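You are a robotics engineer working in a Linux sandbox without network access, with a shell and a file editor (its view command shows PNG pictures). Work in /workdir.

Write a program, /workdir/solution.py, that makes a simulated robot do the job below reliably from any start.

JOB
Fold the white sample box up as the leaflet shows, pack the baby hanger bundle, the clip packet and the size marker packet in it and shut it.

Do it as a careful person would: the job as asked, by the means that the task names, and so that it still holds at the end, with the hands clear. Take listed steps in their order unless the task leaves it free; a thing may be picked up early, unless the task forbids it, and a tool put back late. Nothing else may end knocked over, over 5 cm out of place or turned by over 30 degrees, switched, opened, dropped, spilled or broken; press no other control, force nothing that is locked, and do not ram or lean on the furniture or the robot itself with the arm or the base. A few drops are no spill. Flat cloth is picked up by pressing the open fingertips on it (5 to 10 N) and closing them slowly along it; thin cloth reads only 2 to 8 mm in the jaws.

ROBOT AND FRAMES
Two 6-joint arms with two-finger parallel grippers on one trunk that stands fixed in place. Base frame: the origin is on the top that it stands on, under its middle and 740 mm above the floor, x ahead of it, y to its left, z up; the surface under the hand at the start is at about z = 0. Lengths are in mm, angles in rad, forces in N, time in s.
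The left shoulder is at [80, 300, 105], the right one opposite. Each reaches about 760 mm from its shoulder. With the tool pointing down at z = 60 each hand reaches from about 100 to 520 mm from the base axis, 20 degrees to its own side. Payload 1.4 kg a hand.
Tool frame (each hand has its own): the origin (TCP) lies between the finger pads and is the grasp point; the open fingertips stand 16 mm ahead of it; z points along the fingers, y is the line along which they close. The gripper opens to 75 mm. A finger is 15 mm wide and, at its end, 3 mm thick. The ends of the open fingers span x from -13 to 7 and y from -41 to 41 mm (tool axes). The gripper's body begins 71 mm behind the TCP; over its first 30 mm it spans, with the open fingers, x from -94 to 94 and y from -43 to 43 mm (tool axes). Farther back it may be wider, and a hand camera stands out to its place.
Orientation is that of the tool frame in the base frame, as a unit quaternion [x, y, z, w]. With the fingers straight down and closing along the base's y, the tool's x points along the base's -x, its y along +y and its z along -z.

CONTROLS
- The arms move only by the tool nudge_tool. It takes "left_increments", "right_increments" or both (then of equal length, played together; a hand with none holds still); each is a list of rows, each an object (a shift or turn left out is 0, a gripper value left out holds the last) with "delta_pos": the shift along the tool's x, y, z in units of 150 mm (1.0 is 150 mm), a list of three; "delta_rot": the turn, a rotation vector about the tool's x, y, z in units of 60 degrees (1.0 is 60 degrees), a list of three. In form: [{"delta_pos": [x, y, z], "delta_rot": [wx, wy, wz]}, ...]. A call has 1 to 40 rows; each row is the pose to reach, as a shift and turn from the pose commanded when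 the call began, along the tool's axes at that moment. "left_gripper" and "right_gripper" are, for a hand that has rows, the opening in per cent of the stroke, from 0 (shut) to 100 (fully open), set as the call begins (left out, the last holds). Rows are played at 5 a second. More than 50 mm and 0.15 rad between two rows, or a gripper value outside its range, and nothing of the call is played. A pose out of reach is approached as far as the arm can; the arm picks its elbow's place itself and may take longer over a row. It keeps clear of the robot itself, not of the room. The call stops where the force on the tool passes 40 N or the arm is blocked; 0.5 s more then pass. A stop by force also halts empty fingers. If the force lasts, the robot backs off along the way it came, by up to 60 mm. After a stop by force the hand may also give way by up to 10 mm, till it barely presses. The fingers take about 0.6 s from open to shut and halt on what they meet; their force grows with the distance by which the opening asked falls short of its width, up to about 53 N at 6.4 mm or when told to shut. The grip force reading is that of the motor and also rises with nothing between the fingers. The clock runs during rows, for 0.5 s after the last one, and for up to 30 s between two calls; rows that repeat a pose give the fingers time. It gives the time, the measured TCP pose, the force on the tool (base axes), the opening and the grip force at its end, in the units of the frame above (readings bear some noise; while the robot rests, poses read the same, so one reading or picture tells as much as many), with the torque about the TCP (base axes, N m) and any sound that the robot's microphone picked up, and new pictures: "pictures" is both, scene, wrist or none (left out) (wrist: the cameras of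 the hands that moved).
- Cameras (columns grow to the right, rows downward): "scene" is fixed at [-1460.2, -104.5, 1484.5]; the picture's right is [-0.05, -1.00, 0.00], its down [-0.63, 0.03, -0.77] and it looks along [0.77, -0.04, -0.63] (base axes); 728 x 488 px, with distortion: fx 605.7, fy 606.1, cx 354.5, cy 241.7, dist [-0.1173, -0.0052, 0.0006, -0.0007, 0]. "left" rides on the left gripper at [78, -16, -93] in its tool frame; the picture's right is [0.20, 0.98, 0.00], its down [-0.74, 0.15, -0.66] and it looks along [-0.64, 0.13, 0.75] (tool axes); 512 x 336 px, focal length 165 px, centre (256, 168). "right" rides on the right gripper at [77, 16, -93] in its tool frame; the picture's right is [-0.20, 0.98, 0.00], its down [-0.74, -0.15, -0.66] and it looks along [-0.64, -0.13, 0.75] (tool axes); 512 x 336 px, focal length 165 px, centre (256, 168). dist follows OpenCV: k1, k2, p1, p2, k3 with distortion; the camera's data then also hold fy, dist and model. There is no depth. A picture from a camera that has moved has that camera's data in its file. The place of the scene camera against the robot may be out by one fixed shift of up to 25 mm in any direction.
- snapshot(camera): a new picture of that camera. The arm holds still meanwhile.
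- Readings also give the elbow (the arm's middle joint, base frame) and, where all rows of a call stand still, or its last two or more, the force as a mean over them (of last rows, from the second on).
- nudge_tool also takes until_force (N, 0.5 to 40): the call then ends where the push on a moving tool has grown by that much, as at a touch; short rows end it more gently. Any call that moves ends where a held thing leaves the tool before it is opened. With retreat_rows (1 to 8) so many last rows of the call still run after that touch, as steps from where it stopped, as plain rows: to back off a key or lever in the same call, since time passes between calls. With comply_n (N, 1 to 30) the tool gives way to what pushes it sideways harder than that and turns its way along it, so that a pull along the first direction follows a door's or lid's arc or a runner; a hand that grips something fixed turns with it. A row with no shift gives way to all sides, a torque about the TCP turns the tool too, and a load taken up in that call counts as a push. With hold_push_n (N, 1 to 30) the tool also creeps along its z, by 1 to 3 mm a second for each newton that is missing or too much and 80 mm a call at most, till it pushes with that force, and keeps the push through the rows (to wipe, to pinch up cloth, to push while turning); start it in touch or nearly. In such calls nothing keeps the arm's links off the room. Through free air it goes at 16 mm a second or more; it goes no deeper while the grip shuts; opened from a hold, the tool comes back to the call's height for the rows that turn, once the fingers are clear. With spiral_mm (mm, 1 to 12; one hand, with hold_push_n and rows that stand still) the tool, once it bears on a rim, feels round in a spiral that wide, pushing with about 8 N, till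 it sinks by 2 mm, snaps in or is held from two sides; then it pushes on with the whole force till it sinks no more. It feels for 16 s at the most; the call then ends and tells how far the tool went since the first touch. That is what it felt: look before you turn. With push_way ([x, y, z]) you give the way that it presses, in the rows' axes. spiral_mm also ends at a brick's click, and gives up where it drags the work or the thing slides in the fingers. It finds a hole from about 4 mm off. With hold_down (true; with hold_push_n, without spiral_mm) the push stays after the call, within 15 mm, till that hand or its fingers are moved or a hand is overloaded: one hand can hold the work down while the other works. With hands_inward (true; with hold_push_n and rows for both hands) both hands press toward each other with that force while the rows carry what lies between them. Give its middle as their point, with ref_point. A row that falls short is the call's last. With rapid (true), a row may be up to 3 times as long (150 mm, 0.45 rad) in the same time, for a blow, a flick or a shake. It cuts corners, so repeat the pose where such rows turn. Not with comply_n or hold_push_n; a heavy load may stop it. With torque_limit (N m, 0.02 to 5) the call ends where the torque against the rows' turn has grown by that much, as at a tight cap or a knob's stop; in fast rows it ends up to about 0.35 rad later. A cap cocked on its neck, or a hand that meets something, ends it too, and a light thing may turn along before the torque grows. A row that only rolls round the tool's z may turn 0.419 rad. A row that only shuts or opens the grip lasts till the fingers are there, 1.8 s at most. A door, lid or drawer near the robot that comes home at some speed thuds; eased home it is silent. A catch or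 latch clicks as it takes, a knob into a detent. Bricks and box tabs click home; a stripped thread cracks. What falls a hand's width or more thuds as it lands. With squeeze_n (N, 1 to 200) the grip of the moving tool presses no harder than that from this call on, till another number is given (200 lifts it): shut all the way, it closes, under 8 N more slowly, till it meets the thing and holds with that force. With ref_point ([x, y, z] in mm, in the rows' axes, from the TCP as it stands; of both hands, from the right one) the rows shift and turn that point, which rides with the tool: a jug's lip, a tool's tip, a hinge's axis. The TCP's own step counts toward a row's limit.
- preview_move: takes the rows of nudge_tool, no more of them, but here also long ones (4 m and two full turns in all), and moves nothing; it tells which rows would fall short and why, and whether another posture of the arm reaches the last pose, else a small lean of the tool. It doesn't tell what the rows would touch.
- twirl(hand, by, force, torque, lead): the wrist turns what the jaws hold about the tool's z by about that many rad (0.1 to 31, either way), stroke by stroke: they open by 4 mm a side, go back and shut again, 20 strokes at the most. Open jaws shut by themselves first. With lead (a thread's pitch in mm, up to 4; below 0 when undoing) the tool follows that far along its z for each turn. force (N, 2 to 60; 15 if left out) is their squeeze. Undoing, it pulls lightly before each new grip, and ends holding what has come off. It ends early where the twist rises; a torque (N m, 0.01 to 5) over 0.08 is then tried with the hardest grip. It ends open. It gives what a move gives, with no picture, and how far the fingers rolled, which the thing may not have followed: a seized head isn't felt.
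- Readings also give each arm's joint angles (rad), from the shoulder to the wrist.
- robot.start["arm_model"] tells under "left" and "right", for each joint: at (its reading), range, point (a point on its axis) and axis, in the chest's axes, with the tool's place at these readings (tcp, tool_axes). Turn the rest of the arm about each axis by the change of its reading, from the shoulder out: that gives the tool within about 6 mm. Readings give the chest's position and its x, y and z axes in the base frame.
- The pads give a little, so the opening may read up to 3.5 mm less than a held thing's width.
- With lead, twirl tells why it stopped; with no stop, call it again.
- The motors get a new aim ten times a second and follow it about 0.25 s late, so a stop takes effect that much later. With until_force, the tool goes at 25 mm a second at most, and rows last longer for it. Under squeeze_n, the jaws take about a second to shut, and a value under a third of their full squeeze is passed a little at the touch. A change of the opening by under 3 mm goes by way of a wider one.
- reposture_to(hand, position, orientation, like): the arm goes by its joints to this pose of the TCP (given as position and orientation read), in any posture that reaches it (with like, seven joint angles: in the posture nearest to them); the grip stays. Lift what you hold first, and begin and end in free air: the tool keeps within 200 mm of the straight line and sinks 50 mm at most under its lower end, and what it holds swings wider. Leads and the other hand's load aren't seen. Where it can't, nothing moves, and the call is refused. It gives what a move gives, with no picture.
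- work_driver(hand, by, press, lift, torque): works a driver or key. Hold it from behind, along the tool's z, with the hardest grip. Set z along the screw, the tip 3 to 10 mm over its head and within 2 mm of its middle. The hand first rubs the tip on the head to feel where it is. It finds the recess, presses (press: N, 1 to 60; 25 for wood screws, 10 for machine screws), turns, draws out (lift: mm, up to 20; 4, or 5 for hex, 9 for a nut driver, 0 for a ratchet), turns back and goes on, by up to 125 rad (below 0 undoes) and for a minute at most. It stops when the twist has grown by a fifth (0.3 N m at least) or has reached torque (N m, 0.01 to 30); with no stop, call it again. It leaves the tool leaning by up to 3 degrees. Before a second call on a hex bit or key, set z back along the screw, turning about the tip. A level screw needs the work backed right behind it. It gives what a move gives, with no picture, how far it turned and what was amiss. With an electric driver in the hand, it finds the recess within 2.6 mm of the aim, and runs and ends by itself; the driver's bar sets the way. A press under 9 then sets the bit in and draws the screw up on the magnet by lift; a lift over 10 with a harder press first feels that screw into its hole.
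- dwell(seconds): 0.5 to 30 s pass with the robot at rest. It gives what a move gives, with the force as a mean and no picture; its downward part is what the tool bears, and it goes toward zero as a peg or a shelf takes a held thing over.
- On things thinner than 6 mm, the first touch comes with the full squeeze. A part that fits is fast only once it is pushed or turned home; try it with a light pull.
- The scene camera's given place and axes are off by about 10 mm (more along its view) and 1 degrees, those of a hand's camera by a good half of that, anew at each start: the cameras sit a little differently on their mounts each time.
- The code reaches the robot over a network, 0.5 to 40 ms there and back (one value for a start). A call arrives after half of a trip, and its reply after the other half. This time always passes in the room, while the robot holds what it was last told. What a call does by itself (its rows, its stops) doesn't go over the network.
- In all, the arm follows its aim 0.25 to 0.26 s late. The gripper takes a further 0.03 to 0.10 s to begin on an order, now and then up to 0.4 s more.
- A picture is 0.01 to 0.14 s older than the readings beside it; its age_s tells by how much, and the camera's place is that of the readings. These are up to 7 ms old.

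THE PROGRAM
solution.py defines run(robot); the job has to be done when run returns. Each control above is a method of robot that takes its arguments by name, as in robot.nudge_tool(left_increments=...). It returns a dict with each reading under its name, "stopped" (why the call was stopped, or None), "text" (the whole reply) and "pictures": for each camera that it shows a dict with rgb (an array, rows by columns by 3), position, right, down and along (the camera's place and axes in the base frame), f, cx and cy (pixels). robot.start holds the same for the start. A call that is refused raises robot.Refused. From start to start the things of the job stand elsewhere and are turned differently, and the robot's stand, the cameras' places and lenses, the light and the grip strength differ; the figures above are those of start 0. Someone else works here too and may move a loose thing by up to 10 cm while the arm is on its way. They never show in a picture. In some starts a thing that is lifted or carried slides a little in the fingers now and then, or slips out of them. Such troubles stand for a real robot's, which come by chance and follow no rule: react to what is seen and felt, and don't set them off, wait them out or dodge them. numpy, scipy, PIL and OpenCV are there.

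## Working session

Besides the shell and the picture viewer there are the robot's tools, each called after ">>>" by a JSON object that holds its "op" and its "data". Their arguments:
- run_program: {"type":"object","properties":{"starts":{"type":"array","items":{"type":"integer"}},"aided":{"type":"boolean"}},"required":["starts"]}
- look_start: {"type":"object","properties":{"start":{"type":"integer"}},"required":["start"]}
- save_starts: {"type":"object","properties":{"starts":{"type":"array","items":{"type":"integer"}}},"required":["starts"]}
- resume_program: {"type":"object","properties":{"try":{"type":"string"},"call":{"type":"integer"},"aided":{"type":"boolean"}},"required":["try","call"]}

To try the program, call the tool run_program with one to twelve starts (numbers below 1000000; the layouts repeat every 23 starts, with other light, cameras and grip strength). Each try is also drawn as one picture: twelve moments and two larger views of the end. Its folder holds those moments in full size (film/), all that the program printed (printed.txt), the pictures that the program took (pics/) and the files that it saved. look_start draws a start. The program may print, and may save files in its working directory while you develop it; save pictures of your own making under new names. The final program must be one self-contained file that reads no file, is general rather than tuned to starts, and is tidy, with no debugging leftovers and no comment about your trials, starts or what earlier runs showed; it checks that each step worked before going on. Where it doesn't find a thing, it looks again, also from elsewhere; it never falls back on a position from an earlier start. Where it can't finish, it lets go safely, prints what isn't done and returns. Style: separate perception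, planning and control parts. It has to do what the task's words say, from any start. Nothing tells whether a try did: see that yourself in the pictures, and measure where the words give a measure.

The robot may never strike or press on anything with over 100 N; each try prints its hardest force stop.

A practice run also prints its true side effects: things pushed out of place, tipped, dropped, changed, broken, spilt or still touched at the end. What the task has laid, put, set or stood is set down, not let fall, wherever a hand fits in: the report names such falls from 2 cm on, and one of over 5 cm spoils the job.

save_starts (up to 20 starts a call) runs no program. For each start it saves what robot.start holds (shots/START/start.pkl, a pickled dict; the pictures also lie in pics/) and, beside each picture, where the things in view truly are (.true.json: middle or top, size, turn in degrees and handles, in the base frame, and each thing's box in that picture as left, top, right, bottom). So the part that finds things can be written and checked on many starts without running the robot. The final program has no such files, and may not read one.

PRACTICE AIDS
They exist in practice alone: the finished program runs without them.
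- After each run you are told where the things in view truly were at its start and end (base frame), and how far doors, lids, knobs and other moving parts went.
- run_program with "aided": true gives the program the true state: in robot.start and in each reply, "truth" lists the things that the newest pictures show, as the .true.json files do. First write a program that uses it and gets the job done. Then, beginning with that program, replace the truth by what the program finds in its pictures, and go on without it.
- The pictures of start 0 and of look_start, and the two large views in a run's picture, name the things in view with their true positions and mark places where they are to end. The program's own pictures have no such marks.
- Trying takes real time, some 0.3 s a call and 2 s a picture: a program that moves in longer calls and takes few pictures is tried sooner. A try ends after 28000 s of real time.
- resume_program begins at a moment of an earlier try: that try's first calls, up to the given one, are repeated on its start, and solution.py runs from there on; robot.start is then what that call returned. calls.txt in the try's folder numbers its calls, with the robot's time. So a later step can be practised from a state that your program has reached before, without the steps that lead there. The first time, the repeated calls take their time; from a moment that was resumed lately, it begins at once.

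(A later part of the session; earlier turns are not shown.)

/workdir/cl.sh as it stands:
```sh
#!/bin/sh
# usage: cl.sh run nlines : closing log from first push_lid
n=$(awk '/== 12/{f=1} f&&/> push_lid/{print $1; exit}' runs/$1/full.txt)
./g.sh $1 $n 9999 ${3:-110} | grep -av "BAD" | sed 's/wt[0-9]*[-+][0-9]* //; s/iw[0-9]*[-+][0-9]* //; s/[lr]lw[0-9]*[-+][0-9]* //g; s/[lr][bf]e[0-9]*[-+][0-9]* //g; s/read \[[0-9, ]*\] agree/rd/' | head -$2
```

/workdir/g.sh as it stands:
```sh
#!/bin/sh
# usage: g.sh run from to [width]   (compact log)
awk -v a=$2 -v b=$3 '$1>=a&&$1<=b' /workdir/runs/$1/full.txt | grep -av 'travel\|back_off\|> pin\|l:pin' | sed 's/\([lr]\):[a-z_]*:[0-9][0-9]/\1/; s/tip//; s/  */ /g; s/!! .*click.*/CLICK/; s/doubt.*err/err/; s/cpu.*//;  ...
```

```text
1010 END {'lfe': 90, 'ls': 90, 'fw': 90, 'wt': 79, 'iw': 100, 'lbe': 90, 'bw': 88, 'rfe': 90, 'rs': 90, 'l': 94, 'rbe': 90, 'rlw':
1010 sim 1736 real 2523 cpu 132 mem 259

start 62: the program ran to its end; ended at 1702 s after 959 calls; force stops 0; side effects: samples lid is still touched; picture: runs/072_start62/film.png
truly, at the start (base frame, mm): white sample box middle [275.0, -412.0, 2.0], turned 55.0 degrees; baby hanger bundle middle [250.0, 105.0, 8.0], turned 54.0 degrees; white sample box inside top [273.0, -411.0, 3.0], turned 55.0 degrees; clip packet middle [461.0, 185.0, 9.0], turned -64.0 degrees; size marker packet middle [547.0, -655.0, 9.0], turned 32.0 degrees; white sample box left side middle [195.0, -527.0, 2.0], turned to 0.0 degrees (shut 90.0, open 0.0); white sample box left front ear middle [292.0, -594.0, 2.0], turned to -0.0 degrees (shut 90.0, open 0.0); white sample box left back ear middle [98.0, -461.0, 2.0], turned to 0.0 degrees (shut 90.0, open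 0.0); white sample box front wall middle [374.0, -480.0, 2.0], turned to -0.0 degrees (shut 90.0, open 0.0); white sample box wall top middle [401.0, -499.0, 2.0], turned to -0.0 degrees (shut 90.0, open 0.0); white sample box inner wall middle [427.0, -517.0, 2.0], turned to -0.0 degrees (shut 90.0, open 0.0); white sample box back wall middle [175.0, -343.0, 2.0], turned to -0.0 degrees (shut 90.0, open 0.0); white sample box left lid wing middle [4.0, -382.0, 2.0], turned to 0.0 degrees (shut 90.0, open 0.0); white sample box lid middle [80.0, -277.0, 2.0], turned to -0.0 degrees (shut 90.0, open 0.0); white sample box right side middle [355.0, -296.0, 2.0], turned to 0.0 degrees (shut 90.0, open 0.0); white sample box right front ear middle [451.0, -363.0, 2.0], turned to -0.0 degrees (shut 90.0, open 0.0)
truly, at the end (base frame, mm): white sample box middle [311.0, -284.0, 2.0], turned 27.0 degrees; white sample box inside top [310.0, -282.0, 3.0], turned 27.0 degrees; clip packet middle [374.0, -283.0, 12.0], turned -63.0 degrees; size marker packet middle [274.0, -332.0, 12.0], turned -63.0 degrees; white sample box lid middle [301.0, -264.0, 111.0], turned to 52.7 degrees (shut 90.0, open 0.0); white sample box lid flap middle [342.0, -345.0, 150.0], turned to 69.0 degrees (shut 90.0, open 0.0); white sample box back wall middle [270.0, -203.0, 31.0], turned to 90.4 degrees (shut 90.0, open 0.0); white sample box wall top middle [351.0, -363.0, 60.0], turned to 77.4 degrees (shut 90.0, open 0.0); white sample box front wall middle [353.0, -366.0, 31.0], turned to 89.7 degrees (shut 90.0, open 0.0); white sample box left side middle [211.0, -335.0, 31.0], turned to 88.9 degrees (shut 90.0, open 0.0); leaflet middle [630.0, -133.0, 133.0], turned -29.0 degrees
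truly, parts that move: white sample box left side turns from 90 (shut) to 0 (open) degrees: 0 at the start, 0 to 147.9 on the way, 88.9 at the end; white sample box left front ear turns from 90 (shut) to 0 (open) degrees: -0 at the start, -27.8 to 148.3 on the way, 89.6 at the end; white sample box left back ear turns from 90 (shut) to 0 (open) degrees: 0 at the start, -27.8 to 150.9 on the way, 88.2 at the end; white sample box front wall turns from 90 (shut) to 0 (open) degrees: -0 at the start, -0.4 to 90.5 on the way, 89.7 at the end; white sample box wall top turns from 90 (shut) to 0 (open) degrees: -0 at the start, -0.5 to 80.6 on the way, 77.4 at the end; white sample box inner wall turns from 90 (shut) to 0 (open) degrees: -0 at the start, -0 to 124.9 on the way, 101.8 at the end; white sample box back wall turns from 90 (shut) to 0 (open) degrees: -0 at the start, -3 to 90.4 on the way, 90.4 at the end; white sample box left lid wing turns from 90 (shut) to 0 (open) degrees: 0 at the start, 0 to 158.3 on the way, 89.6 at the end
949 trying again, as no free path for the left arm
954 trying again, as no free path for the left arm
959 FAIL step 12 Failure('5 tries did not do it') [('shut', 2966), ('until', 2801)]
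959 sim 1702 real 2492 cpu 153 mem 259

start 64: the program ran to its end; ended at 1828 s after 1072 calls; force stops 2, the hardest at 40 N; side effects: none; picture: runs/072_start64/film.png
truly, at the start (base frame, mm): white sample box middle [322.0, -309.0, 2.0], turned 74.0 degrees; baby hanger bundle middle [209.0, 102.0, 8.0], turned 174.0 degrees; white sample box inside top [321.0, -309.0, 3.0], turned 74.0 degrees; clip packet middle [396.0, 238.0, 9.0], turned -93.0 degrees; size marker packet middle [615.0, -361.0, 9.0], turned 149.0 degrees; white sample box front wall middle [439.0, -342.0, 2.0], turned to -0.0 degrees (shut 90.0, open 0.0); white sample box wall top middle [470.0, -350.0, 2.0], turned to -0.0 degrees (shut 90.0, open 0.0); white sample box right front ear middle [473.0, -206.0, 2.0], turned to -0.0 degrees (shut 90.0, open 0.0); white sample box inner wall middle [501.0, -359.0, 2.0], turned to -0.0 degrees (shut 90.0, open 0.0); white sample box right side middle [360.0, -174.0, 2.0], turned to 0.0 degrees (shut 90.0, open 0.0); white sample box left front ear middle [398.0, -476.0, 2.0], turned to -0.0 degrees (shut 90.0, open 0.0); white sample box left side middle [285.0, -445.0, 2.0], turned to 0.0 degrees (shut 90.0, open 0.0); white sample box back wall middle [206.0, -277.0, 2.0], turned to -0.0 degrees (shut 90.0, open 0.0); leaflet middle [585.0, -99.0, 133.0], turned -41.0 degrees; white sample box left back ear middle [171.0, -413.0, 2.0], turned to 0.0 degrees (shut 90.0, open 0.0); white sample box lid middle [95.0, -246.0, 2.0], turned to 0.0 degrees (shut 90.0, open 0.0)
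truly, at the end (base frame, mm): white sample box middle [424.0, -255.0, 2.0], turned 36.0 degrees; baby hanger bundle middle [414.0, -240.0, 11.0], turned 36.0 degrees; white sample box inside top [423.0, -254.0, 3.0], turned 36.0 degrees; clip packet middle [487.0, -248.0, 12.0], turned -54.0 degrees; size marker packet middle [397.0, -316.0, 12.0], turned 127.0 degrees; white sample box lid flap middle [364.0, -174.0, 236.0], turned to 29.6 degrees (shut 90.0, open 0.0); white sample box left lid wing middle [279.0, -237.0, 131.0], turned to 91.6 degrees (shut 90.0, open 0.0); white sample box lid middle [351.0, -156.0, 130.0], turned to 49.2 degrees (shut 90.0, open 0.0); white sample box right lid wing middle [452.0, -111.0, 131.0], turned to 88.2 degrees (shut 90.0, open 0.0); white sample box left side middle [335.0, -321.0, 31.0], turned to 90.5 degrees (shut 90.0, open 0.0); white sample box left back ear middle [306.0, -232.0, 30.0], turned to 88.5 degrees (shut 90.0, open 0.0); white sample box wall top middle [477.0, -327.0, 60.0], turned to 85.0 degrees (shut 90.0, open 0.0); white sample box back wall middle [358.0, -165.0, 23.0], turned to 46.2 degrees (shut 90.0, open 0.0); white sample box inner wall middle [474.0, -324.0, 32.0], turned to 94.3 degrees (shut 90.0, open 0.0); white sample box front wall middle [479.0, -329.0, 31.0], turned to 89.5 degrees (shut 90.0, open 0.0); white sample box right back ear middle [438.0, -135.0, 31.0], turned to 88.1 degrees (shut 90.0, open 0.0)
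truly, parts that move: white sample box front wall turns from 90 (shut) to 0 (open) degrees: -0 at the start, -0.5 to 90.5 on the way, 89.5 at the end; white sample box wall top turns from 90 (shut) to 0 (open) degrees: -0 at the start, -2 to 89.8 on the way, 85 at the end; white sample box right front ear turns from 90 (shut) to 0 (open) degrees: -0 at the start, -26.2 to 148.1 on the way, 89.6 at the end; white sample box inner wall turns from 90 (shut) to 0 (open) degrees: -0 at the start, -0 to 144.2 on the way, 94.3 at the end; white sample box right side turns from 90 (shut) to 0 (open) degrees: 0 at the start, 0 to 147.1 on the way, 89.7 at the end; white sample box left front ear turns from 90 (shut) to 0 (open) degrees: -0 at the start, -30.4 to 150.1 on the way, 89.6 at the end; white sample box left side turns from 90 (shut) to 0 (open) degrees: 0 at the start, 0 to 148.7 on the way, 90.5 at the end; white sample box back wall turns from 90 (shut) to 0 (open) degrees: -0 at the start, -2.4 to 90.4 on the way, 46.2 at the end
1062 trying again, as the right hand cannot reach where it is needed
1067 trying again, as the right hand cannot reach where it is needed
1072 FAIL step 12 Failure('5 tries did not do it') [('shut', 2966), ('until', 2801)]
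1072 sim 1828 real 2660 cpu 184 mem 266

start 65: the program ran to its end; ended at 1783 s after 991 calls; force stops 0; side effects: none; picture: runs/072_start65/film.png
truly, at the start (base frame, mm): white sample box middle [344.0, -405.0, 2.0], turned 54.0 degrees; baby hanger bundle middle [90.0, 155.0, 8.0], turned -141.0 degrees; white sample box inside top [343.0, -404.0, 3.0], turned 54.0 degrees; clip packet middle [375.0, 264.0, 9.0], turned -84.0 degrees; size marker packet middle [560.0, -616.0, 9.0], turned -87.0 degrees; white sample box right side middle [428.0, -292.0, 2.0], turned to 0.0 degrees (shut 90.0, open 0.0); white sample box right back ear middle [333.0, -222.0, 2.0], turned to 0.0 degrees (shut 90.0, open 0.0); white sample box right front ear middle [522.0, -361.0, 2.0], turned to -0.0 degrees (shut 90.0, open 0.0); white sample box back wall middle [247.0, -334.0, 2.0], turned to -0.0 degrees (shut 90.0, open 0.0); white sample box front wall middle [442.0, -477.0, 2.0], turned to -0.0 degrees (shut 90.0, open 0.0); white sample box wall top middle [468.0, -496.0, 2.0], turned to -0.0 degrees (shut 90.0, open 0.0); white sample box right lid wing middle [228.0, -159.0, 2.0], turned to 0.0 degrees (shut 90.0, open 0.0); leaflet middle [514.0, -50.0, 133.0], turned -43.0 degrees; white sample box inner wall middle [493.0, -515.0, 2.0], turned to -0.0 degrees (shut 90.0, open 0.0); white sample box lid middle [154.0, -265.0, 2.0], turned to 0.0 degrees (shut 90.0, open 0.0); white sample box left side middle [261.0, -519.0, 2.0], turned to 0.0 degrees (shut 90.0, open 0.0)
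truly, at the end (base frame, mm): white sample box middle [322.0, -202.0, 2.0], turned 38.0 degrees; baby hanger bundle middle [312.0, -194.0, 11.0], turned 36.0 degrees; white sample box inside top [321.0, -201.0, 3.0], turned 38.0 degrees; clip packet middle [389.0, -193.0, 12.0], turned 126.0 degrees; size marker packet middle [294.0, -258.0, 12.0], turned -53.0 degrees; white sample box lid flap middle [242.0, -99.0, 233.0], turned to 36.5 degrees (shut 90.0, open 0.0); white sample box lid middle [236.0, -92.0, 126.0], turned to 45.6 degrees (shut 90.0, open 0.0); white sample box left lid wing middle [166.0, -175.0, 131.0], turned to 89.4 degrees (shut 90.0, open 0.0); white sample box right lid wing middle [336.0, -43.0, 131.0], turned to 86.4 degrees (shut 90.0, open 0.0); white sample box left back ear middle [202.0, -182.0, 31.0], turned to 87.9 degrees (shut 90.0, open 0.0); white sample box back wall middle [253.0, -113.0, 21.0], turned to 41.3 degrees (shut 90.0, open 0.0); white sample box wall top middle [377.0, -272.0, 60.0], turned to 84.1 degrees (shut 90.0, open 0.0); white sample box right back ear middle [332.0, -81.0, 31.0], turned to 86.9 degrees (shut 90.0, open 0.0); white sample box left side middle [234.0, -271.0, 31.0], turned to 89.1 degrees (shut 90.0, open 0.0); white sample box right side middle [411.0, -133.0, 31.0], turned to 89.1 degrees (shut 90.0, open 0.0); white sample box inner wall middle [374.0, -269.0, 32.0], turned to 95.1 degrees (shut 90.0, open 0.0)
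truly, parts that move: white sample box right side turns from 90 (shut) to 0 (open) degrees: 0 at the start, 0 to 149 on the way, 89.1 at the end; white sample box right back ear turns from 90 (shut) to 0 (open) degrees: 0 at the start, -31.9 to 149.6 on the way, 86.9 at the end; white sample box right front ear turns from 90 (shut) to 0 (open) degrees: -0 at the start, -31.5 to 146.3 on the way, 89.6 at the end; white sample box back wall turns from 90 (shut) to 0 (open) degrees: -0 at the start, -3.7 to 90.4 on the way, 41.3 at the end; white sample box front wall turns from 90 (shut) to 0 (open) degrees: -0 at the start, -0.3 to 90.6 on the way, 89.5 at the end; white sample box wall top turns from 90 (shut) to 0 (open) degrees: -0 at the start, -0.7 to 90.5 on the way, 84.1 at the end; white sample box right lid wing turns from 90 (shut) to 0 (open) degrees: 0 at the start, 0 to 157.4 on the way, 86.4 at the end; white sample box inner wall turns from 90 (shut) to 0 (open) degrees: -0 at the start, -0 to 127.3 on the way, 95.1 at the end
967 trying again, as the left hand cannot reach where it is needed
984 trying again, as the left hand cannot reach where it is needed
991 FAIL step 12 Failure('5 tries did not do it') [('shut', 2966), ('until', 2801)]
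991 sim 1783 real 2529 cpu 193 mem 264

start 66: the program ran to its end; ended at 1828 s after 1064 calls; force stops 0; side effects: none; picture: runs/072_start66/film.png
truly, at the start (base frame, mm): white sample box middle [286.0, -379.0, 2.0], turned 41.0 degrees; baby hanger bundle middle [139.0, 132.0, 8.0], turned -159.0 degrees; white sample box inside top [285.0, -378.0, 3.0], turned 41.0 degrees; clip packet middle [374.0, 86.0, 9.0], turned -149.0 degrees; size marker packet middle [676.0, -612.0, 9.0], turned -82.0 degrees; white sample box right side middle [392.0, -287.0, 2.0], turned to 0.0 degrees (shut 90.0, open 0.0); white sample box right front ear middle [469.0, -376.0, 2.0], turned to -0.0 degrees (shut 90.0, open 0.0); white sample box right back ear middle [315.0, -198.0, 2.0], turned to 0.0 degrees (shut 90.0, open 0.0); white sample box front wall middle [365.0, -470.0, 2.0], turned to -0.0 degrees (shut 90.0, open 0.0); white sample box back wall middle [207.0, -288.0, 2.0], turned to -0.0 degrees (shut 90.0, open 0.0); white sample box wall top middle [386.0, -495.0, 2.0], turned to -0.0 degrees (shut 90.0, open 0.0); leaflet middle [603.0, -158.0, 133.0], turned -29.0 degrees; white sample box inner wall middle [407.0, -519.0, 2.0], turned to -0.0 degrees (shut 90.0, open 0.0); white sample box right lid wing middle [227.0, -112.0, 2.0], turned to 0.0 degrees (shut 90.0, open 0.0); white sample box left side middle [179.0, -471.0, 2.0], turned to 0.0 degrees (shut 90.0, open 0.0); white sample box lid middle [131.0, -200.0, 2.0], turned to 0.0 degrees (shut 90.0, open 0.0)
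truly, at the end (base frame, mm): white sample box middle [293.0, -302.0, 2.0], turned 26.0 degrees; baby hanger bundle middle [290.0, -281.0, 11.0], turned 26.0 degrees; white sample box inside top [292.0, -301.0, 3.0], turned 26.0 degrees; size marker packet middle [256.0, -351.0, 12.0], turned -64.0 degrees; white sample box left side middle [193.0, -351.0, 31.0], turned to 89.4 degrees (shut 90.0, open 0.0); white sample box wall top middle [332.0, -382.0, 60.0], turned to 80.0 degrees (shut 90.0, open 0.0); white sample box front wall middle [333.0, -385.0, 31.0], turned to 89.6 degrees (shut 90.0, open 0.0); white sample box lid flap middle [328.0, -374.0, 36.0], turned to 88.1 degrees (shut 90.0, open 0.0); white sample box inner wall middle [330.0, -378.0, 32.0], turned to 99.2 degrees (shut 90.0, open 0.0); white sample box lid middle [290.0, -296.0, 60.0], turned to 91.7 degrees (shut 90.0, open 0.0); white sample box back wall middle [253.0, -219.0, 31.0], turned to 87.8 degrees (shut 90.0, open 0.0); white sample box right lid wing middle [389.0, -252.0, 38.0], turned to 88.3 degrees (shut 90.0, open 0.0); white sample box right side middle [394.0, -253.0, 31.0], turned to 89.4 degrees (shut 90.0, open 0.0); white sample box right back ear middle [329.0, -187.0, 31.0], turned to 89.5 degrees (shut 90.0, open 0.0)
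truly, parts that move: white sample box right side turns from 90 (shut) to 0 (open) degrees: 0 at the start, 0 to 148 on the way, 89.4 at the end; white sample box right front ear turns from 90 (shut) to 0 (open) degrees: -0 at the start, -27.8 to 151.4 on the way, 89.6 at the end; white sample box right back ear turns from 90 (shut) to 0 (open) degrees: 0 at the start, -27.8 to 150.8 on the way, 89.5 at the end; white sample box front wall turns from 90 (shut) to 0 (open) degrees: -0 at the start, -0.3 to 90.6 on the way, 89.6 at the end; white sample box back wall turns from 90 (shut) to 0 (open) degrees: -0 at the start, -5.7 to 90.5 on the way, 87.8 at the end; white sample box wall top turns from 90 (shut) to 0 (open) degrees: -0 at the start, -1.4 to 82.1 on the way, 80 at the end; white sample box inner wall turns from 90 (shut) to 0 (open) degrees: -0 at the start, -0.1 to 128.9 on the way, 99.2 at the end; white sample box right lid wing turns from 90 (shut) to 0 (open) degrees: 0 at the start, 0 to 157.7 on the way, 88.3 at the end
564   !! right hand out of reach, approached as far as the arm can: row 1 (row 1: the arm would meet the other arm; short by 11.0 
574 trying again, as a move was stopped in row 6 (left hand): the arm was blocked (hand on something outside); the commanded pose 
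1064 END {'rs': 89, 'rfe': 90, 'rbe': 90, 'fw': 90, 'bw': 88, 'wt': 80, 'iw': 99, 'rlw': 88, 'ls': 89, 'l': 92, 't': 88, 'llw': 91
1064 sim 1828 real 2601 cpu 151 mem 266
```

```bash
cd /workdir; ./cl.sh 072_start47 70 200
```

```text
882 rd 0.87/310 err(-1.2 0.0 -0.1) t69+4 
882 > push_lid
882 choice 0.5 S(-60, 30, 1)
886 r59 [58 -98 16] e[0 0 -3]0d F[2 -5 0] g0.0 (424 -7 26) bw=30
886 > swing_flat_lid
886 choice 1.0 LidWay(along=45, yaw=-15, roll=80, pitches=(30, 35))
887 > swing_lid 138.0
888 l91 [44 288 51] e[-1 2 0]0d F[1 0 3] g0.0 
889 l91 [43 272 93] e[-1 -1 4]1d F[0 1 -3] g0.0 
890 l91 [43 253 129] e[-1 0 6]1d F[0 5 -2] g0.0 l=1
891 l91 [42 228 148] e[-2 3 -4]2d F[0 5 -2] g0.0 l=2
892 l91 [42 193 175] e[-2 -1 -1]1d F[-2 5 -2] g0.0 l=4
893 l91 [41 158 193] e[-3 0 0]1d F[0 7 -3] g0.0 l=5
894 l91 [41 120 201] e[-3 1 -1]1d F[1 6 -3] g0.0 bw=79 l=7
895 l91 [42 84 205] e[-2 1 0]1d F[-1 9 -3] g0.0 bw=89
896 l91 [42 55 202] e[-1 1 1]1d F[0 11 -3] g0.0 bw=90 l=16
897 l91 [42 28 192] e[-2 0 0]0d F[-1 12 -4] g0.0 l=27 rbe=90
898 l91 [42 4 177] e[-2 1 0]1d F[-1 12 -2] g0.0 l=38
899 l91 [42 -18 159] e[-2 0 1]1d F[-1 6 -2] g0.0 l=49 rlw=88
900 l91 [42 -18 159] e[-2 0 1]1d F[1 5 1] g0.0 
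901 l91 [39 -8 132] e[-1 -7 -10]1d F[1 -8 2] g0.0 l=56
902 l91 [33 10 133] e[-2 -6 6]2d F[1 -4 1] g0.0 l=50
903 l91 [29 26 129] e[-2 -5 16]3d F[0 10 -3] g0.0 l=46
904 l91 [27 33 118] e[-2 -7 12]3d F[-1 12 -4] g0.0 l=48
905 l91 [29 51 92] e[0 -14 1]2d F[0 -10 5] g58.4 bw=89 l=58 lbe=90
906 l62 [27 46 82] e[-1 -11 2]2d F[0 9 4] g58.5 bw=90 l=76
907 r64 [60 -138 42] e[2 0 2]1d F[-3 6 -1] g0.0 l=77
909 rd 0.82/51 err(2.8 0.9 0.1) bw90-6 l78-16 t69+7 
912 rd 0.91/243 err(-0.4 0.6 -0.2) 
912 > tuck_in
912 choice 0.3 S(-20, 20, 1)
915 r75 [19 -76 73] e[-1 -1 -2]0d F[3 -5 2] g50.0 l=84 t=53
916 r75 [19 -76 73] e[-1 -1 -2]0d F[1 -3 0] g50.0 
917 r75 [19 -72 79] e[0 -2 3]1d F[-2 4 -2] g50.0 
918 r75 [19 -71 79] e[0 -2 3]1d F[-2 4 1] g50.0 
919 r75 [20 -70 79] e[1 -5 3]2d F[-2 1 2] g50.0 
920 r75 [20 -69 79] e[1 -5 2]2d F[-2 0 5] g50.0 
921 r75 [20 -68 78] e[0 -10 2]2d F[1 -9 8] g49.9 t=54
922 r75 [20 -67 78] e[0 -9 2]3d F[0 -9 9] g50.0 
923 r75 [20 -66 78] e[0 -14 1]4d F[-1 -12 11] g50.7 
924 r75 [20 -66 78] e[1 -14 1]4d F[-1 -12 10] g50.5 
925 r75 [20 -66 78] e[0 -12 1]4d F[-3 -5 7] g50.6 
926 r75 [20 -66 78] e[0 -12 1]4d F[-1 -7 7] g50.6 
927 r75 [20 -66 78] e[1 -10 1]3d F[-2 -5 8] g50.1 
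928 r75 [20 -66 78] e[1 -10 1]3d F[-2 -5 7] g50.5 
929 r79 [21 -69 76] e[1 -9 0]3d F[2 -5 4] g50.0 t=53
930 r79 [20 -70 71] e[0 -8 3]2d F[1 -5 7] g50.0 l=86 t=37
931 r79 [19 -69 71] e[0 -5 9]2d F[1 -3 11] g49.9 bw=89 l=90 t=7
932 r80 [19 -68 69] e[-1 -4 8]2d F[-1 -2 18] g49.9 t=0
934 r82 [20 -68 70] e[0 -5 8]2d F[-2 -1 6] g49.5 t=-4
935 r83 [20 -84 115] e[0 -1 -1]0d F[-2 3 -3] g49.5 l=88 t=14
937 rd 0.95/56 err(-8.3 -2.1 -0.0) bw90-4 t14+6 
940 rd 0.58/218 err(-2.4 -36.3 -0.3) bw90+7 l88+14 t14+76 
940 > leave_hinge
941 l88 [27 45 80] e[-2 -12 -1]2d F[0 -1 1] g58.6 
942 l89 [29 78 122] e[0 -5 -8]1d F[-1 0 -3] g58.2 bw=86 l=76 t=19
944 rd 0.96/195 err(-0.2 -7.1 -0.2) bw86-6 l76+6 
947 rd 0.84/315 err(-0.7 -0.4 -0.2) l64+13 
950 rd 0.66/469 err(-0.8 0.6 -0.1) bw83+4 l58+18 
953 rd 0.65/600 err(-0.9 0.5 -0.1) bw83+3 l58+19 t21-47 
953 > rest left
954 > push_lid
954 choice 0.5 S(-60, 30, 1)
958 r59 [58 -97 15] e[-1 0 -5]0d F[1 -6 0] g0.1 (423 -7 26)
958 > swing_bent_lid
958 choice 1000.0 S(15, 0, 0)
958 trying again, as the left hand cannot reach where it is needed
962 rd 0.92/32 err(4.1 0.4 0.2) bw49+40 l58+19 t21-47 
965 rd 0.74/203 err(-0.4 0.1 0.2) l42-13 t22-47 
968 rd 0.67/445 err(-0.7 0.1 0.1) bw23-4 l28+11 t20-25 
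```

```bash
cd /workdir; cat src/f_skills.py
```

```text
# ======================================================================================
# Control: what the hands do to the box and the things
# ======================================================================================

TOUCH = 4.0
FIRST_STROKE, LAST_STROKE = 25.0, 58.0


class Hands:
    """Single actions. Each ends with the hand clear of the box, and notes what it expects to have done."""

    def __init__(self, rig, eyes):
        self.rig, self.eyes, self.world = rig, eyes, rig.world
        self.left, self.right = rig.arms['left'], rig.arms['right']
        self.chosen, self.shunned, self.pin_spot, self.hinge_hold = None, [], None, None

    def choose(self, choice, alone=False):
        """The best way to do an action; the last way chosen before a trouble is shunned for a while."""
        cost, option = choice.best(self.world, alone=alone, shunned=self.shunned)
        if cost >= 1000:
            raise Failure(f'the {choice.hand} hand cannot reach where it is needed')
        self.chosen = repr(option)
        return option

    def approach(self, tool, opening):
        self.right.travel(tool, opening)
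        self.eyes.glance('right')

    def expect(self, angles):
        self.world.box = self.world.box.folded(angles)

    def pinch(self):
        """Shut the right hand on card."""
        self.right.stay(opening=0, hold=3)
        if not 0.8 < self.right.opening < 8:
            raise Failure('the jaws did not shut on the card')

    def back_off(self, arm):
        """Let go of whatever a hand holds or presses on, and draw it back."""
        if arm.pushing:
            arm.stay()
        if arm.tool[2, 3] < 110:
            arm.stay(opening=min(STROKE, arm.opening + 22), hold=2)
            ways = [shift(z=up) @ arm.aim @ shift(z=-back) for up, back in ((25, 45), (0, 50), (0, 30), (0, 10))]
            arm.move(next((way for way in ways if joint_margin(joints_for(arm.hand, way)) > 2), arm.aim), speed=70)

    def let_go(self):
        """After a trouble: draw the hands back as far as they will go. The left one stays if it pins the box."""
        pinning = self.hinge_hold or self.left.opening < 2 and self.left.tool[2, 3] < 30
        for arm in (self.right,) if pinning else (self.right, self.left):
            with contextlib.suppress(Failure):
                self.back_off(arm)

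    def lift_off(self, arm):
        if arm.pushing:
            arm.stay()
        if arm.tool[2, 3] < 40:
            arm.move(shift(z=35) @ arm.aim)

    def rest(self, arm):
        if travel_cost(rest_posture(arm.hand), arm.goal) > 0.05:
            self.lift_off(arm)
            arm.travel(rest_posture(arm.hand), STROKE)

    def pin(self):
        """The left hand presses on the flat lid, or on the hinge that it stands on, and stays there."""
        if self.hinge_hold:
            return self.left.stay(push=self.hinge_hold, hold=1)
        arm, (spot, pitch) = self.left, self.pin_spot
        tool = reaching('left', apply(self.world.box.place, (*spot, CARD)), pitch)
        if gap(tool, arm.tool)[0] > 20:
            self.lift_off(arm)
            arm.travel(shift(z=30) @ tool, 0)
            arm.move(shift(z=-8) @ tool, speed=35)
        arm.move(tool, push=(-PIN_FORCE * Z, FINGERTIP), hold=1)

    def pin_for(self, choice):
        """Pin the box, out of the way of an action of the right hand. Gives the best way to do that action."""
        world = self.world
        if not self.left.pushing or choice.best(world)[0] > choice.best(world, alone=True)[0] + 1:
            self.pin_spot = self.choose(pin_choice(world.box).leaving_room(world, choice, 10), alone=True)
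            self.pin()
        return self.choose(choice)

    def persist(self, action, *arguments, **options):
        """Go on with a move of a hand that is stopped only because card snaps or slides along its fingers."""
        pinned = self.left.pushing and action.__self__ is self.right
        for _ in range(9):
            with contextlib.suppress(Stopped):
                if pinned and not self.left.pushing:
                    self.pin()
                return action(*arguments, **options)
        raise Stopped('a hand is stopped again and again')

    def level(self, style, crease, tilt, opening):
        """Tilt the pressing hand till both fingertips bear, or the outer one would miss a flat edge. Gives the tilt."""
        arm, last = self.right, 0.0
        for _ in range(6):
            arm.move(style.stroking(crease, tilt, opening), push=style.pressing(PRESS, opening), hold=1)
            force, moment = crease[:3, :3].T @ arm.force, 1000 * crease[:3, :3].T @ arm.moment
            balance = (moment[0] - FINGERTIP[2] * force[1]) / max(force[2], 5.0) / (opening / 2 + 1.5)
            if -0.7 < balance < 0.55 or last * balance < 0:
                break
            tilt, last = tilt + 0.7 * np.sign(balance), balance
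        return tilt

    def roll_up(self, style, crease, length, now, top):
        """One fingertip presses by a crease, the other takes the panel's edge, and the hand rolls inward.
        Tells whether the edge stayed on the finger. On flat card the jaws close no further than is needed for that,
        or they would drag the box along."""
        arm, span, flat = self.right, length * cosd(now), now < 15
        opening, tilt = min(STROKE, span + 12 + min(now, 8)), -2.7 * flat
        asked = span - (10 if top <= FIRST_STROKE else 18) if flat else 0.0
        push, held = style.pressing(PRESS, span), False
        arm.stay(opening=opening)
        arm.land(style.stroking(crease, tilt, opening), crease[:3, 1])
        with contextlib.suppress(Stopped):
            if flat:
                tilt = self.level(style, crease, tilt, opening)
            else:
                arm.stay(push=push)
            self.persist(arm.move, style.stroking(crease, tilt, span + (2 if flat else -8)), opening=asked, squeeze=17,
                         push=push, hold=5)
            if flat and arm.opening > asked + 1.5:
                tilt = FIRST_STROKE
                arm.move([style.stroking(crease, angle, span + 2) for angle in (2, 8, tilt)], spin=25, push=push)
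            held = arm.opening > asked + 1.2
            while held and tilt < (top if arm.opening > 12 else 38):
                tilt = min(top if arm.opening > 12 else 38, tilt + 20)
                arm.move(style.stroking(crease, tilt, arm.opening + 2, -1), spin=25, push=push)
                held = arm.opening > asked + 1.2
            if held:
                self.rig.wait(2)
            if held and arm.opening < 12:
                tilt = -3
                arm.move(style.stroking(crease, tilt, 3), spin=25, push=(-TOUCH * Z, FINGERTIP))
            arm.stay(push=style.pressing(TOUCH, arm.opening))
        if not held:
            arm.move(style.tool(crease, -3, 10, tilt, arm.opening), speed=70, hold=1)
        arm.move(style.tool(crease, -3, 9, tilt, STROKE), opening=STROKE, speed=70, hold=1)
        above = 25 if top <= FIRST_STROKE else length + 20
        arm.move([style.tool(crease, -5, 25, 0.7 * tilt, STROKE), style.tool(crease, -3, above, 0, STROKE)])
        return held

    def stroke(self, name):
        """Lift a lying panel further. A short stroke first raises the edge of flat card, so that it can be taken well."""
        box, length = unrolled(self.world.box, name), PANELS[name].length
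        style, crease, now = self.choose(stroke_choice(box, name)), box.crease(name), box.angles[name]
        self.approach(style.tool(crease, -3, 22 + length * sind(now), 0, STROKE), STROKE)
        raised = now >= 7 or any(self.roll_up(style, crease, length, 0, FIRST_STROKE) for _ in range(3))
        held = raised and self.roll_up(style, crease, length, max(now, 8), LAST_STROKE)
        self.world.box = box.folded({name: now + 6 if not held else 35 if now < 15 else max(now + 5, 58)})

    def take_panel(self, style, name, radius):
        """Grip a raised panel with the fingers in line with it. Gives the angle at which it is then held."""
        box, length = self.world.box, PANELS[name].length
        now, crease = box.angles[name], box.crease(name)
        angle = max(now, min(now + 22, 72))
        self.approach(style.holding(crease, angle, length + 24), 34 + 2 * length * sind(angle - now) / 1.5)
        self.right.move(style.holding(crease, angle, radius), speed=60)
        self.pinch()
        return angle

    def leave_panel(self, style, name, angle):
        self.expect({name: angle})
        self.right.stay(opening=24, hold=1)
        self.right.move(style.holding(self.world.box.crease(name), angle, PANELS[name].length + 28))

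    def bend_side(self, name):
        """Fold a raised side far over, so that it stands upright when it has sprung back."""
        arm, crease = self.right, self.world.box.crease(name)
        style = self.choose(side_choice(self.world.box, name))
        first = self.take_panel(style, name, SIDE_GRIP)
        over = SIDE_OVER + (6 if first > 76 else 0)
        arm.move([style.holding(crease, first + share * (over - first), SIDE_GRIP, 4 * share)
                  for share in np.linspace(0.2, 1, 5)], push=(-3 * Z, FINGERTIP), hold=1)
        self.rig.wait(8)
        arm.move([style.holding(crease, angle, SIDE_GRIP) for angle in np.linspace(over, 86, 4)[1:]])
        self.leave_panel(style, name, 86)

    def bend_wing(self, name):
        arm, crease = self.right, self.world.box.crease(name)
        style = self.choose(wing_choice(self.world.box, name))
        first = self.take_panel(style, name, WING_GRIP)
        arm.move([style.holding(crease, angle, WING_GRIP) for angle in np.linspace(first, 90 + WING_TILT, 5)[1:]],
                 spin=25, push=(-3 * Z, FINGERTIP))
        arm.move(wing_pressed(style, crease), opening=WING_OPENING, speed=25, push=(-9 * Z, FINGERTIP), hold=3)
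        self.rig.wait(6)
        arm.move([style.holding(crease, angle, WING_GRIP) for angle in (135, 115, 95)])
        self.leave_panel(style, name, 91)

    def bend_ear(self, name):
        arm, box = self.right, self.world.box
        way, now = self.pin_for(ear_choice(box, name)), box.angles[name]
        first, final = now + way.askew, way.end == EAR_OVER
        self.approach(way.tool(box, name, now, -14, way.askew), 40 + way.askew)
        arm.move(way.tool(box, name, now, 28, way.askew), speed=60)
        arm.move(way.tool(box, name, first), opening=0, hold=1)
        self.pinch()
        arm.move([way.tool(box, name, angle) for angle in np.linspace(first, way.end + 2, 8)[1:]], hold=1)
        if final:
            self.rig.wait(9 if now > 68 else 5)
        rest = max(ear_rest(way.end), first)
        arm.move([way.tool(box, name, angle) for angle in np.linspace(way.end, rest, 4)[1:]])
        arm.stay(opening=20, hold=1)
        arm.move(way.tool(box, name, rest, -16))
        self.expect({name: rest})

    def break_front(self):
        """Bend the front wall's crease for the first time, as in a stroke."""
        arm, box = self.right, self.world.box
        style, crease, inward = self.pin_for(break_choice(box)), box.crease('front wall'), box.place[:3, 1]
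        self.approach(style.tool(crease, behind_inner_wall(box), 72, 0, STROKE), STROKE)
        arm.move(style.tool(crease, behind_inner_wall(box), 20, 0, STROKE), speed=60)
        arm.move(style.tool(crease, 5, 10, 0, STROKE), speed=60, push=(1.5 * inward, FINGERTIP))
        arm.move(style.tool(crease, -7, 1.5, 0, STROKE), speed=40, push=(2 * inward - 2 * Z, FINGERTIP))
        push = style.pressing(PRESS + 1, 63)
        arm.stay(push=push)
        self.persist(arm.move, style.stroking(crease, 0, 63), opening=0, squeeze=16, push=push, hold=6)
        with contextlib.suppress(Stopped):
            for tilt, hold in ((19, 0), (31, 0), (42, 12)):
                if arm.opening > 48:
                    arm.move(style.stroking(crease, tilt, arm.opening + 2), spin=25, push=push, hold=hold)
            if arm.opening > 48:
                arm.move(style.stroking(crease, 20, arm.opening + 2), push=style.pressing(8, 63))
            arm.stay(push=style.pressing(2, 63))
        arm.move(style.tool(crease, -3, 6, 18, STROKE), opening=STROKE, hold=2)
        arm.move([style.tool(crease, 8, 14, 10, STROKE), style.tool(crease, 22, 95, 5, STROKE)])
        self.expect({'front wall': 20})

    def raise_front(self):
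        """Stand the front wall up against the ears by its inner wall."""
        arm, box = self.right, self.world.box
        style, steps, force = self.pin_for(front_choice(box)), front_raising(box), np.zeros(3)
        self.approach(holding_front(style, box, *steps[0], 66), 60)
        arm.move(holding_front(style, box, *steps[0]), speed=60)
        self.pinch()
        for step in steps[1:]:
            force = arm.follow(holding_front(style, box, *step), force, 6, speed=50, spin=25)
        arm.stay(push=(force, FINGERTIP))
        self.rig.wait(6)
        arm.move([holding_front(style, box, 68, 126), holding_front(style, box, 48, 112)], speed=50)
        arm.stay(opening=24, hold=1)
        arm.move(holding_front(style, box, 48, 112, 72))
        self.expect({'front wall': 47, 'wall top': 8, 'inner wall': 56})

    def roll_inner_wall(self):
        """Push the inner wall over the ears, squeeze the double wall and press on it till the tabs click home."""
        arm, box = self.right, self.world.box
        style, crease, force = self.pin_for(roll_choice(box)), box.crease('front wall'), np.zeros(3)
        first, *steps = rolling(box)
        self.approach(shift(z=30) @ style.tool(crease, *first), first[-1])
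        arm.move(style.tool(crease, *first), speed=60)
        for *place, width in steps:
            jaws = {'speed': 50} if abs(width - arm.opening) < 2 else {'speed': 25, 'opening': width * (width > 10)}
            force = self.persist(arm.follow, style.tool(crease, *place, width), force, 15, style.inner(width), hold=2, **jaws)
        self.rig.clicks = 0
        if apply(arm.tool, FINGERTIP)[2] < 48 and 5 < arm.opening < 24:
            self.press_wall_top(style)
        self.persist(arm.stay, opening=40, hold=2)
        arm.move(shift(z=65) @ arm.aim)
        self.expect(LATCHED if self.rig.clicks else {'front wall': 55, 'wall top': 35, 'inner wall': 75})

    def press_wall_top(self, style):
        """With the double wall between the jaws, the gripper's body presses on it till both tabs have clicked home and
        its creases have set. The pads would take the load by their friction, so they hold it lightly and are levered up."""
        arm, box, asked = self.right, self.world.box, DOUBLE_WALL - 0.8
        for _ in range(7):
            self.persist(arm.stay, opening=24, hold=1)
            self.persist(arm.move, [straddling(style, box, 24, 25, 0.2), straddling(style, box, 24, 25, 1)], speed=60)
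            self.persist(arm.move, straddling(style, box, 10, 22, 1), opening=asked, hold=6)
            for force, lever, hold in ((18, 0, 2), (27, 20, 3), (30, 45, 6), (30, 70, 10)):
                if self.rig.clicks < 2:
                    self.persist(arm.stay, push=(-force * Z, PALM - lever * X), hold=hold)
            asked = np.clip(asked + np.clip(DOUBLE_WALL - arm.opening, -0.6, 0.6), 7.5, DOUBLE_WALL)
            if self.rig.clicks >= 2:
                self.persist(arm.stay, opening=13, push=(-30 * Z, PALM - 20 * X), hold=38)
            elif arm.opening < DOUBLE_WALL:
                self.persist(arm.stay, squeeze=3, push=(-30 * Z, PALM - 45 * X), hold=10)
            self.persist(arm.move, shift(z=9) @ arm.aim, hold=1)
            if self.rig.clicks >= 2:
                break

    def take_wall(self, style, name):
        box = self.world.box
        self.approach(wall_tool(style, box, name, 84), 36 + max(0.0, 72 - box.angles[name]))
        self.right.move(wall_tool(style, box, name), speed=60)
        self.pinch()

    def slide(self, goal):
        """Slide the box by one of its sides toward a place, as far as one grip will take it."""
        box = self.world.box
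        self.rest(self.left)
        name, style, route = plan_carry(self.world, box, box_route(self.world, box, goal))
        self.take_wall(style, name)
        self.right.move([wall_tool(style, box.moved(place), name) for place in route], speed=70, spin=20, hold=1)
        self.world.box = box.moved(route[-1])
        self.right.stay(opening=28, hold=1)
        self.right.move(wall_tool(style, self.world.box, name, 86))

    def bear_lid(self, tool, box, force, **options):
        """The left hand goes to a pose against the spring of the lid. Gives the force that this takes."""
        normal = box.panel('lid')[:3, 2]
        return self.persist(self.left.follow, tool, normal * force, 6, ways=(normal,), hold=1, **options) @ normal

    def swing_lid(self, way, last):
        """The left fingers go under the lid and push it over."""
        box, force = self.world.box, 0.0
        first = swing_under(box)
        for swing in [*np.linspace(first, last, int((last - first) / 12) + 2), last]:
            self.world.box = box.swung(max(swing, box.swing))
            force = self.bear_lid(way.tool(box, swing), self.world.box, force, speed=90)
        return force

    def get_under_lid(self, way):
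        """The right hand tips the box, so that the left fingers can pass under the lying lid."""
        box = self.world.box
        name, style = self.choose(tipping_choice(box), alone=True)
        self.take_wall(style, name)
        self.left.travel(way.ready(box), 0)
        self.right.move(wall_tool(style, tipped(box), name), speed=30, spin=12, hold=2)
        self.left.move(way.tool(box, swing_under(box)), speed=60, hold=1)
        self.right.move(wall_tool(style, tipped(box, 4), name), speed=30, spin=12, hold=1)
        self.right.stay(opening=28, hold=1)
        self.right.move(wall_tool(style, box, name, 95))

    def raise_lid(self):
        """Fold the back wall up by the lid while the right hand presses on the floor, and let it spring back."""
        world, box = self.world, self.world.box
        self.rest(self.left)
        ways = lid_choice(box, SWING_RAISED)
        tool = floor_tool(box, self.choose(floor_press_choice(box).leaving_room(world, ways, 45), alone=True))
        way = ways.best(world.with_arm('right', tool, 45))[1]
        self.get_under_lid(way)
        self.right.travel(shift(z=80) @ tool, 0)
        self.right.move(shift(z=20) @ tool)
        self.right.move(shift(z=-5) @ tool, speed=35)
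        self.right.move(tool, push=(-PRESS * Z, FINGERTIP))
        self.swing_lid(way, SWING_RAISED)
        self.rig.wait(6)
        world.box = box = box.swung(SWING_REST)
        self.left.move([way.tool(box, swing) for swing in np.linspace(SWING_RAISED, swing_under(box), 6)[1:]], speed=90)
        self.left.move(way.tool(box, swing_under(box), 75), speed=70)
        self.right.stay()
        self.right.move(shift(z=80) @ tool)

    def swing_flat_lid(self):
        """The left fingers swing the lid over by its far end, slide down to its hinge and open there."""
        way = self.choose(lid_choice(self.world.box, SWING_OVER))
        self.left.travel(way.ready(self.world.box), 0)
        force = self.swing_lid(way, SWING_OVER)
        box, start, tilt = self.world.box, self.left.aim, SWING_BEND - SWING_OVER
        for share in (0.3, 0.6, 0.85, 1):
            force = self.bear_lid(between(start, astride(way.style, box, tilt, 0), share), box, force, speed=50)
        self.bear_lid(astride(way.style, box, tilt), box, force, speed=45, opening=ASTRIDE_OPENING)
        return way.style

    def swing_bent_lid(self):
        """A lid that has been bent before is pushed by its hinge, or its wings would land on the back ears."""
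        style, steps, force = self.choose(hinge_choice(self.world.box)), hinge_swings(self.world.box), 0.0
        self.left.travel(astride(style, steps[0], -6), ASTRIDE_OPENING)
        for step in steps[1:] + steps[-1:]:
            force = self.bear_lid(astride(style, step, -6), step, force, speed=40, point=style.outer(ASTRIDE_OPENING))
        return style

    def push_lid(self):
        """The left hand swings the lid over while the right one keeps the box from sliding. It then stays there:
        one fingertip pins the box by the hinge, and the other keeps the lid from rising."""
        box = self.world.box
        stop = self.choose(stop_choice(box))
        self.approach(stop_tool(stop, box, 40), 0)
        self.right.move(stop_tool(stop, box), speed=50)
        style = self.swing_bent_lid() if box.lid_bent else self.swing_flat_lid()
        self.world.box = box = box.folded({'back wall': 90.0, 'lid': SWING_BEND - 90})
        self.persist(self.left.move, astride(style, box), speed=25, push=hinge_push(style, box), hold=1)
        self.hinge_hold = hinge_push(style, box)
        self.persist(self.right.move, stop_tool(stop, box, 40), speed=50)

    def tuck_in(self):
        """The right hand pushes the tuck back till it hangs inside the front wall, and lowers the lid. It presses the
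        lid home for a while, so that its crease sets."""
        arm, box, backward = self.right, self.world.box, self.world.box.place[:3, 1]
        style, force = self.choose(tuck_choice(box)), np.zeros(3)
        self.pin()
        self.persist(arm.travel, tuck_tool(style, box, 20), TUCK_OPENING)
        for step in tucking(box):
            for _ in range(2):
                force = self.persist(arm.follow, tuck_tool(style, step), force, 10, style.outer(TUCK_OPENING), (backward, Z),
                                     speed=40, hold=1)
        self.world.box = box.folded({'tuck': 90.0}).swung(180)
        for swing, press in ((SWING_IN + 2, 2), (175, 4), (180, 6)):
            self.persist(arm.move, lid_pressed(style, box, swing), speed=25, push=style.pressing(press, TUCK_OPENING), hold=1)
        self.persist(arm.stay, push=(-14 * Z, FINGERTIP), hold=1)
        self.rig.wait(10)
        self.persist(arm.stay)
        self.persist(arm.move, shift(*55 * Z - 20 * backward) @ lid_pressed(style, box, 180), speed=40)

    def leave_hinge(self):
        if self.hinge_hold:
            self.hinge_hold = None
            self.persist(self.left.stay)
            self.persist(self.left.move, shift(*25 * self.world.box.place[:3, 1] + 50 * Z) @ self.left.aim, speed=50)

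    def hover(self, arm, name, targets, dislikes):
        """Go above a thing and look at it, till the hand stands right for it. Gives the grip and the target."""
        world = self.world
        for _ in range(4):
            before = world.items[name]
            style, index = self.choose(transfer_choice(world, arm.hand, name, before, targets, dislikes))
            arm.travel(item_tool(arm.hand, style, name, before, HOVER), item_opening(name))
            seen = self.eyes.check(arm.hand, name)
            if np.all(np.less(gap(before, world.items[name]), (14, 12))):
                if seen:
                    return style, targets[index]
                self.shunned += [self.chosen] * 3
        raise Failure(f'the {name} does not stay where it is seen')

    def transfer(self, arm, name, targets, dislikes=None):
        """Pick a thing up and set it down at one of the targets."""
        world, item = self.world, ITEMS[name]
        style, target = self.hover(arm, name, targets, dislikes)
        start, tool = world.items[name], functools.partial(item_tool, arm.hand, style, name)
        arm.move([tool(start, 32), tool(start)], speed=70, hold=1)
        arm.stay(opening=0, squeeze=25, hold=6)

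        def check_hold():
            if not item.width / 2 - 1.5 < arm.opening < item.width + 12:
                raise Failure(f'the {name} is not in the hand')

        check_hold()
        arm.move(tool(start, HOVER), speed=90)
        check_hold()
        load = apply(inverse(tool(np.eye(4))), outline_points(item.shape, 40.0) * (1, 1, 0))
        arm.travel(tool(target, HOVER), load=load)
        check_hold()
        world.items[name] = target
        arm.move(tool(target), speed=60, hold=1)
        arm.stay(opening=arm.opening + 13, hold=2)
        arm.move(tool(target, HOVER), speed=90)
        arm.stay(opening=STROKE, hold=1)
        self.eyes.check(arm.hand, name)

    def drag(self, arm, name):
        """Slide a thing to where it can be gripped."""
        world = self.world
        self.eyes.inspect(arm.hand, name)
        _, point, way, *slant = self.choose(drag_choice(world, arm.hand, name))
        arm.travel(reaching(arm.hand, point + 45 * Z, *slant), 0)
        arm.move(reaching(arm.hand, point, *slant), speed=50, hold=1)
        arm.move([reaching(arm.hand, point + share * way, *slant) for share in (0.5, 1)], speed=50, hold=1)
        arm.move([reaching(arm.hand, point + way - 8 * unit(way) + height * Z, *slant) for height in (2, 55)], speed=70)
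        world.items[name] = shift(*way) @ world.items[name]
        self.eyes.inspect(arm.hand, name)
```

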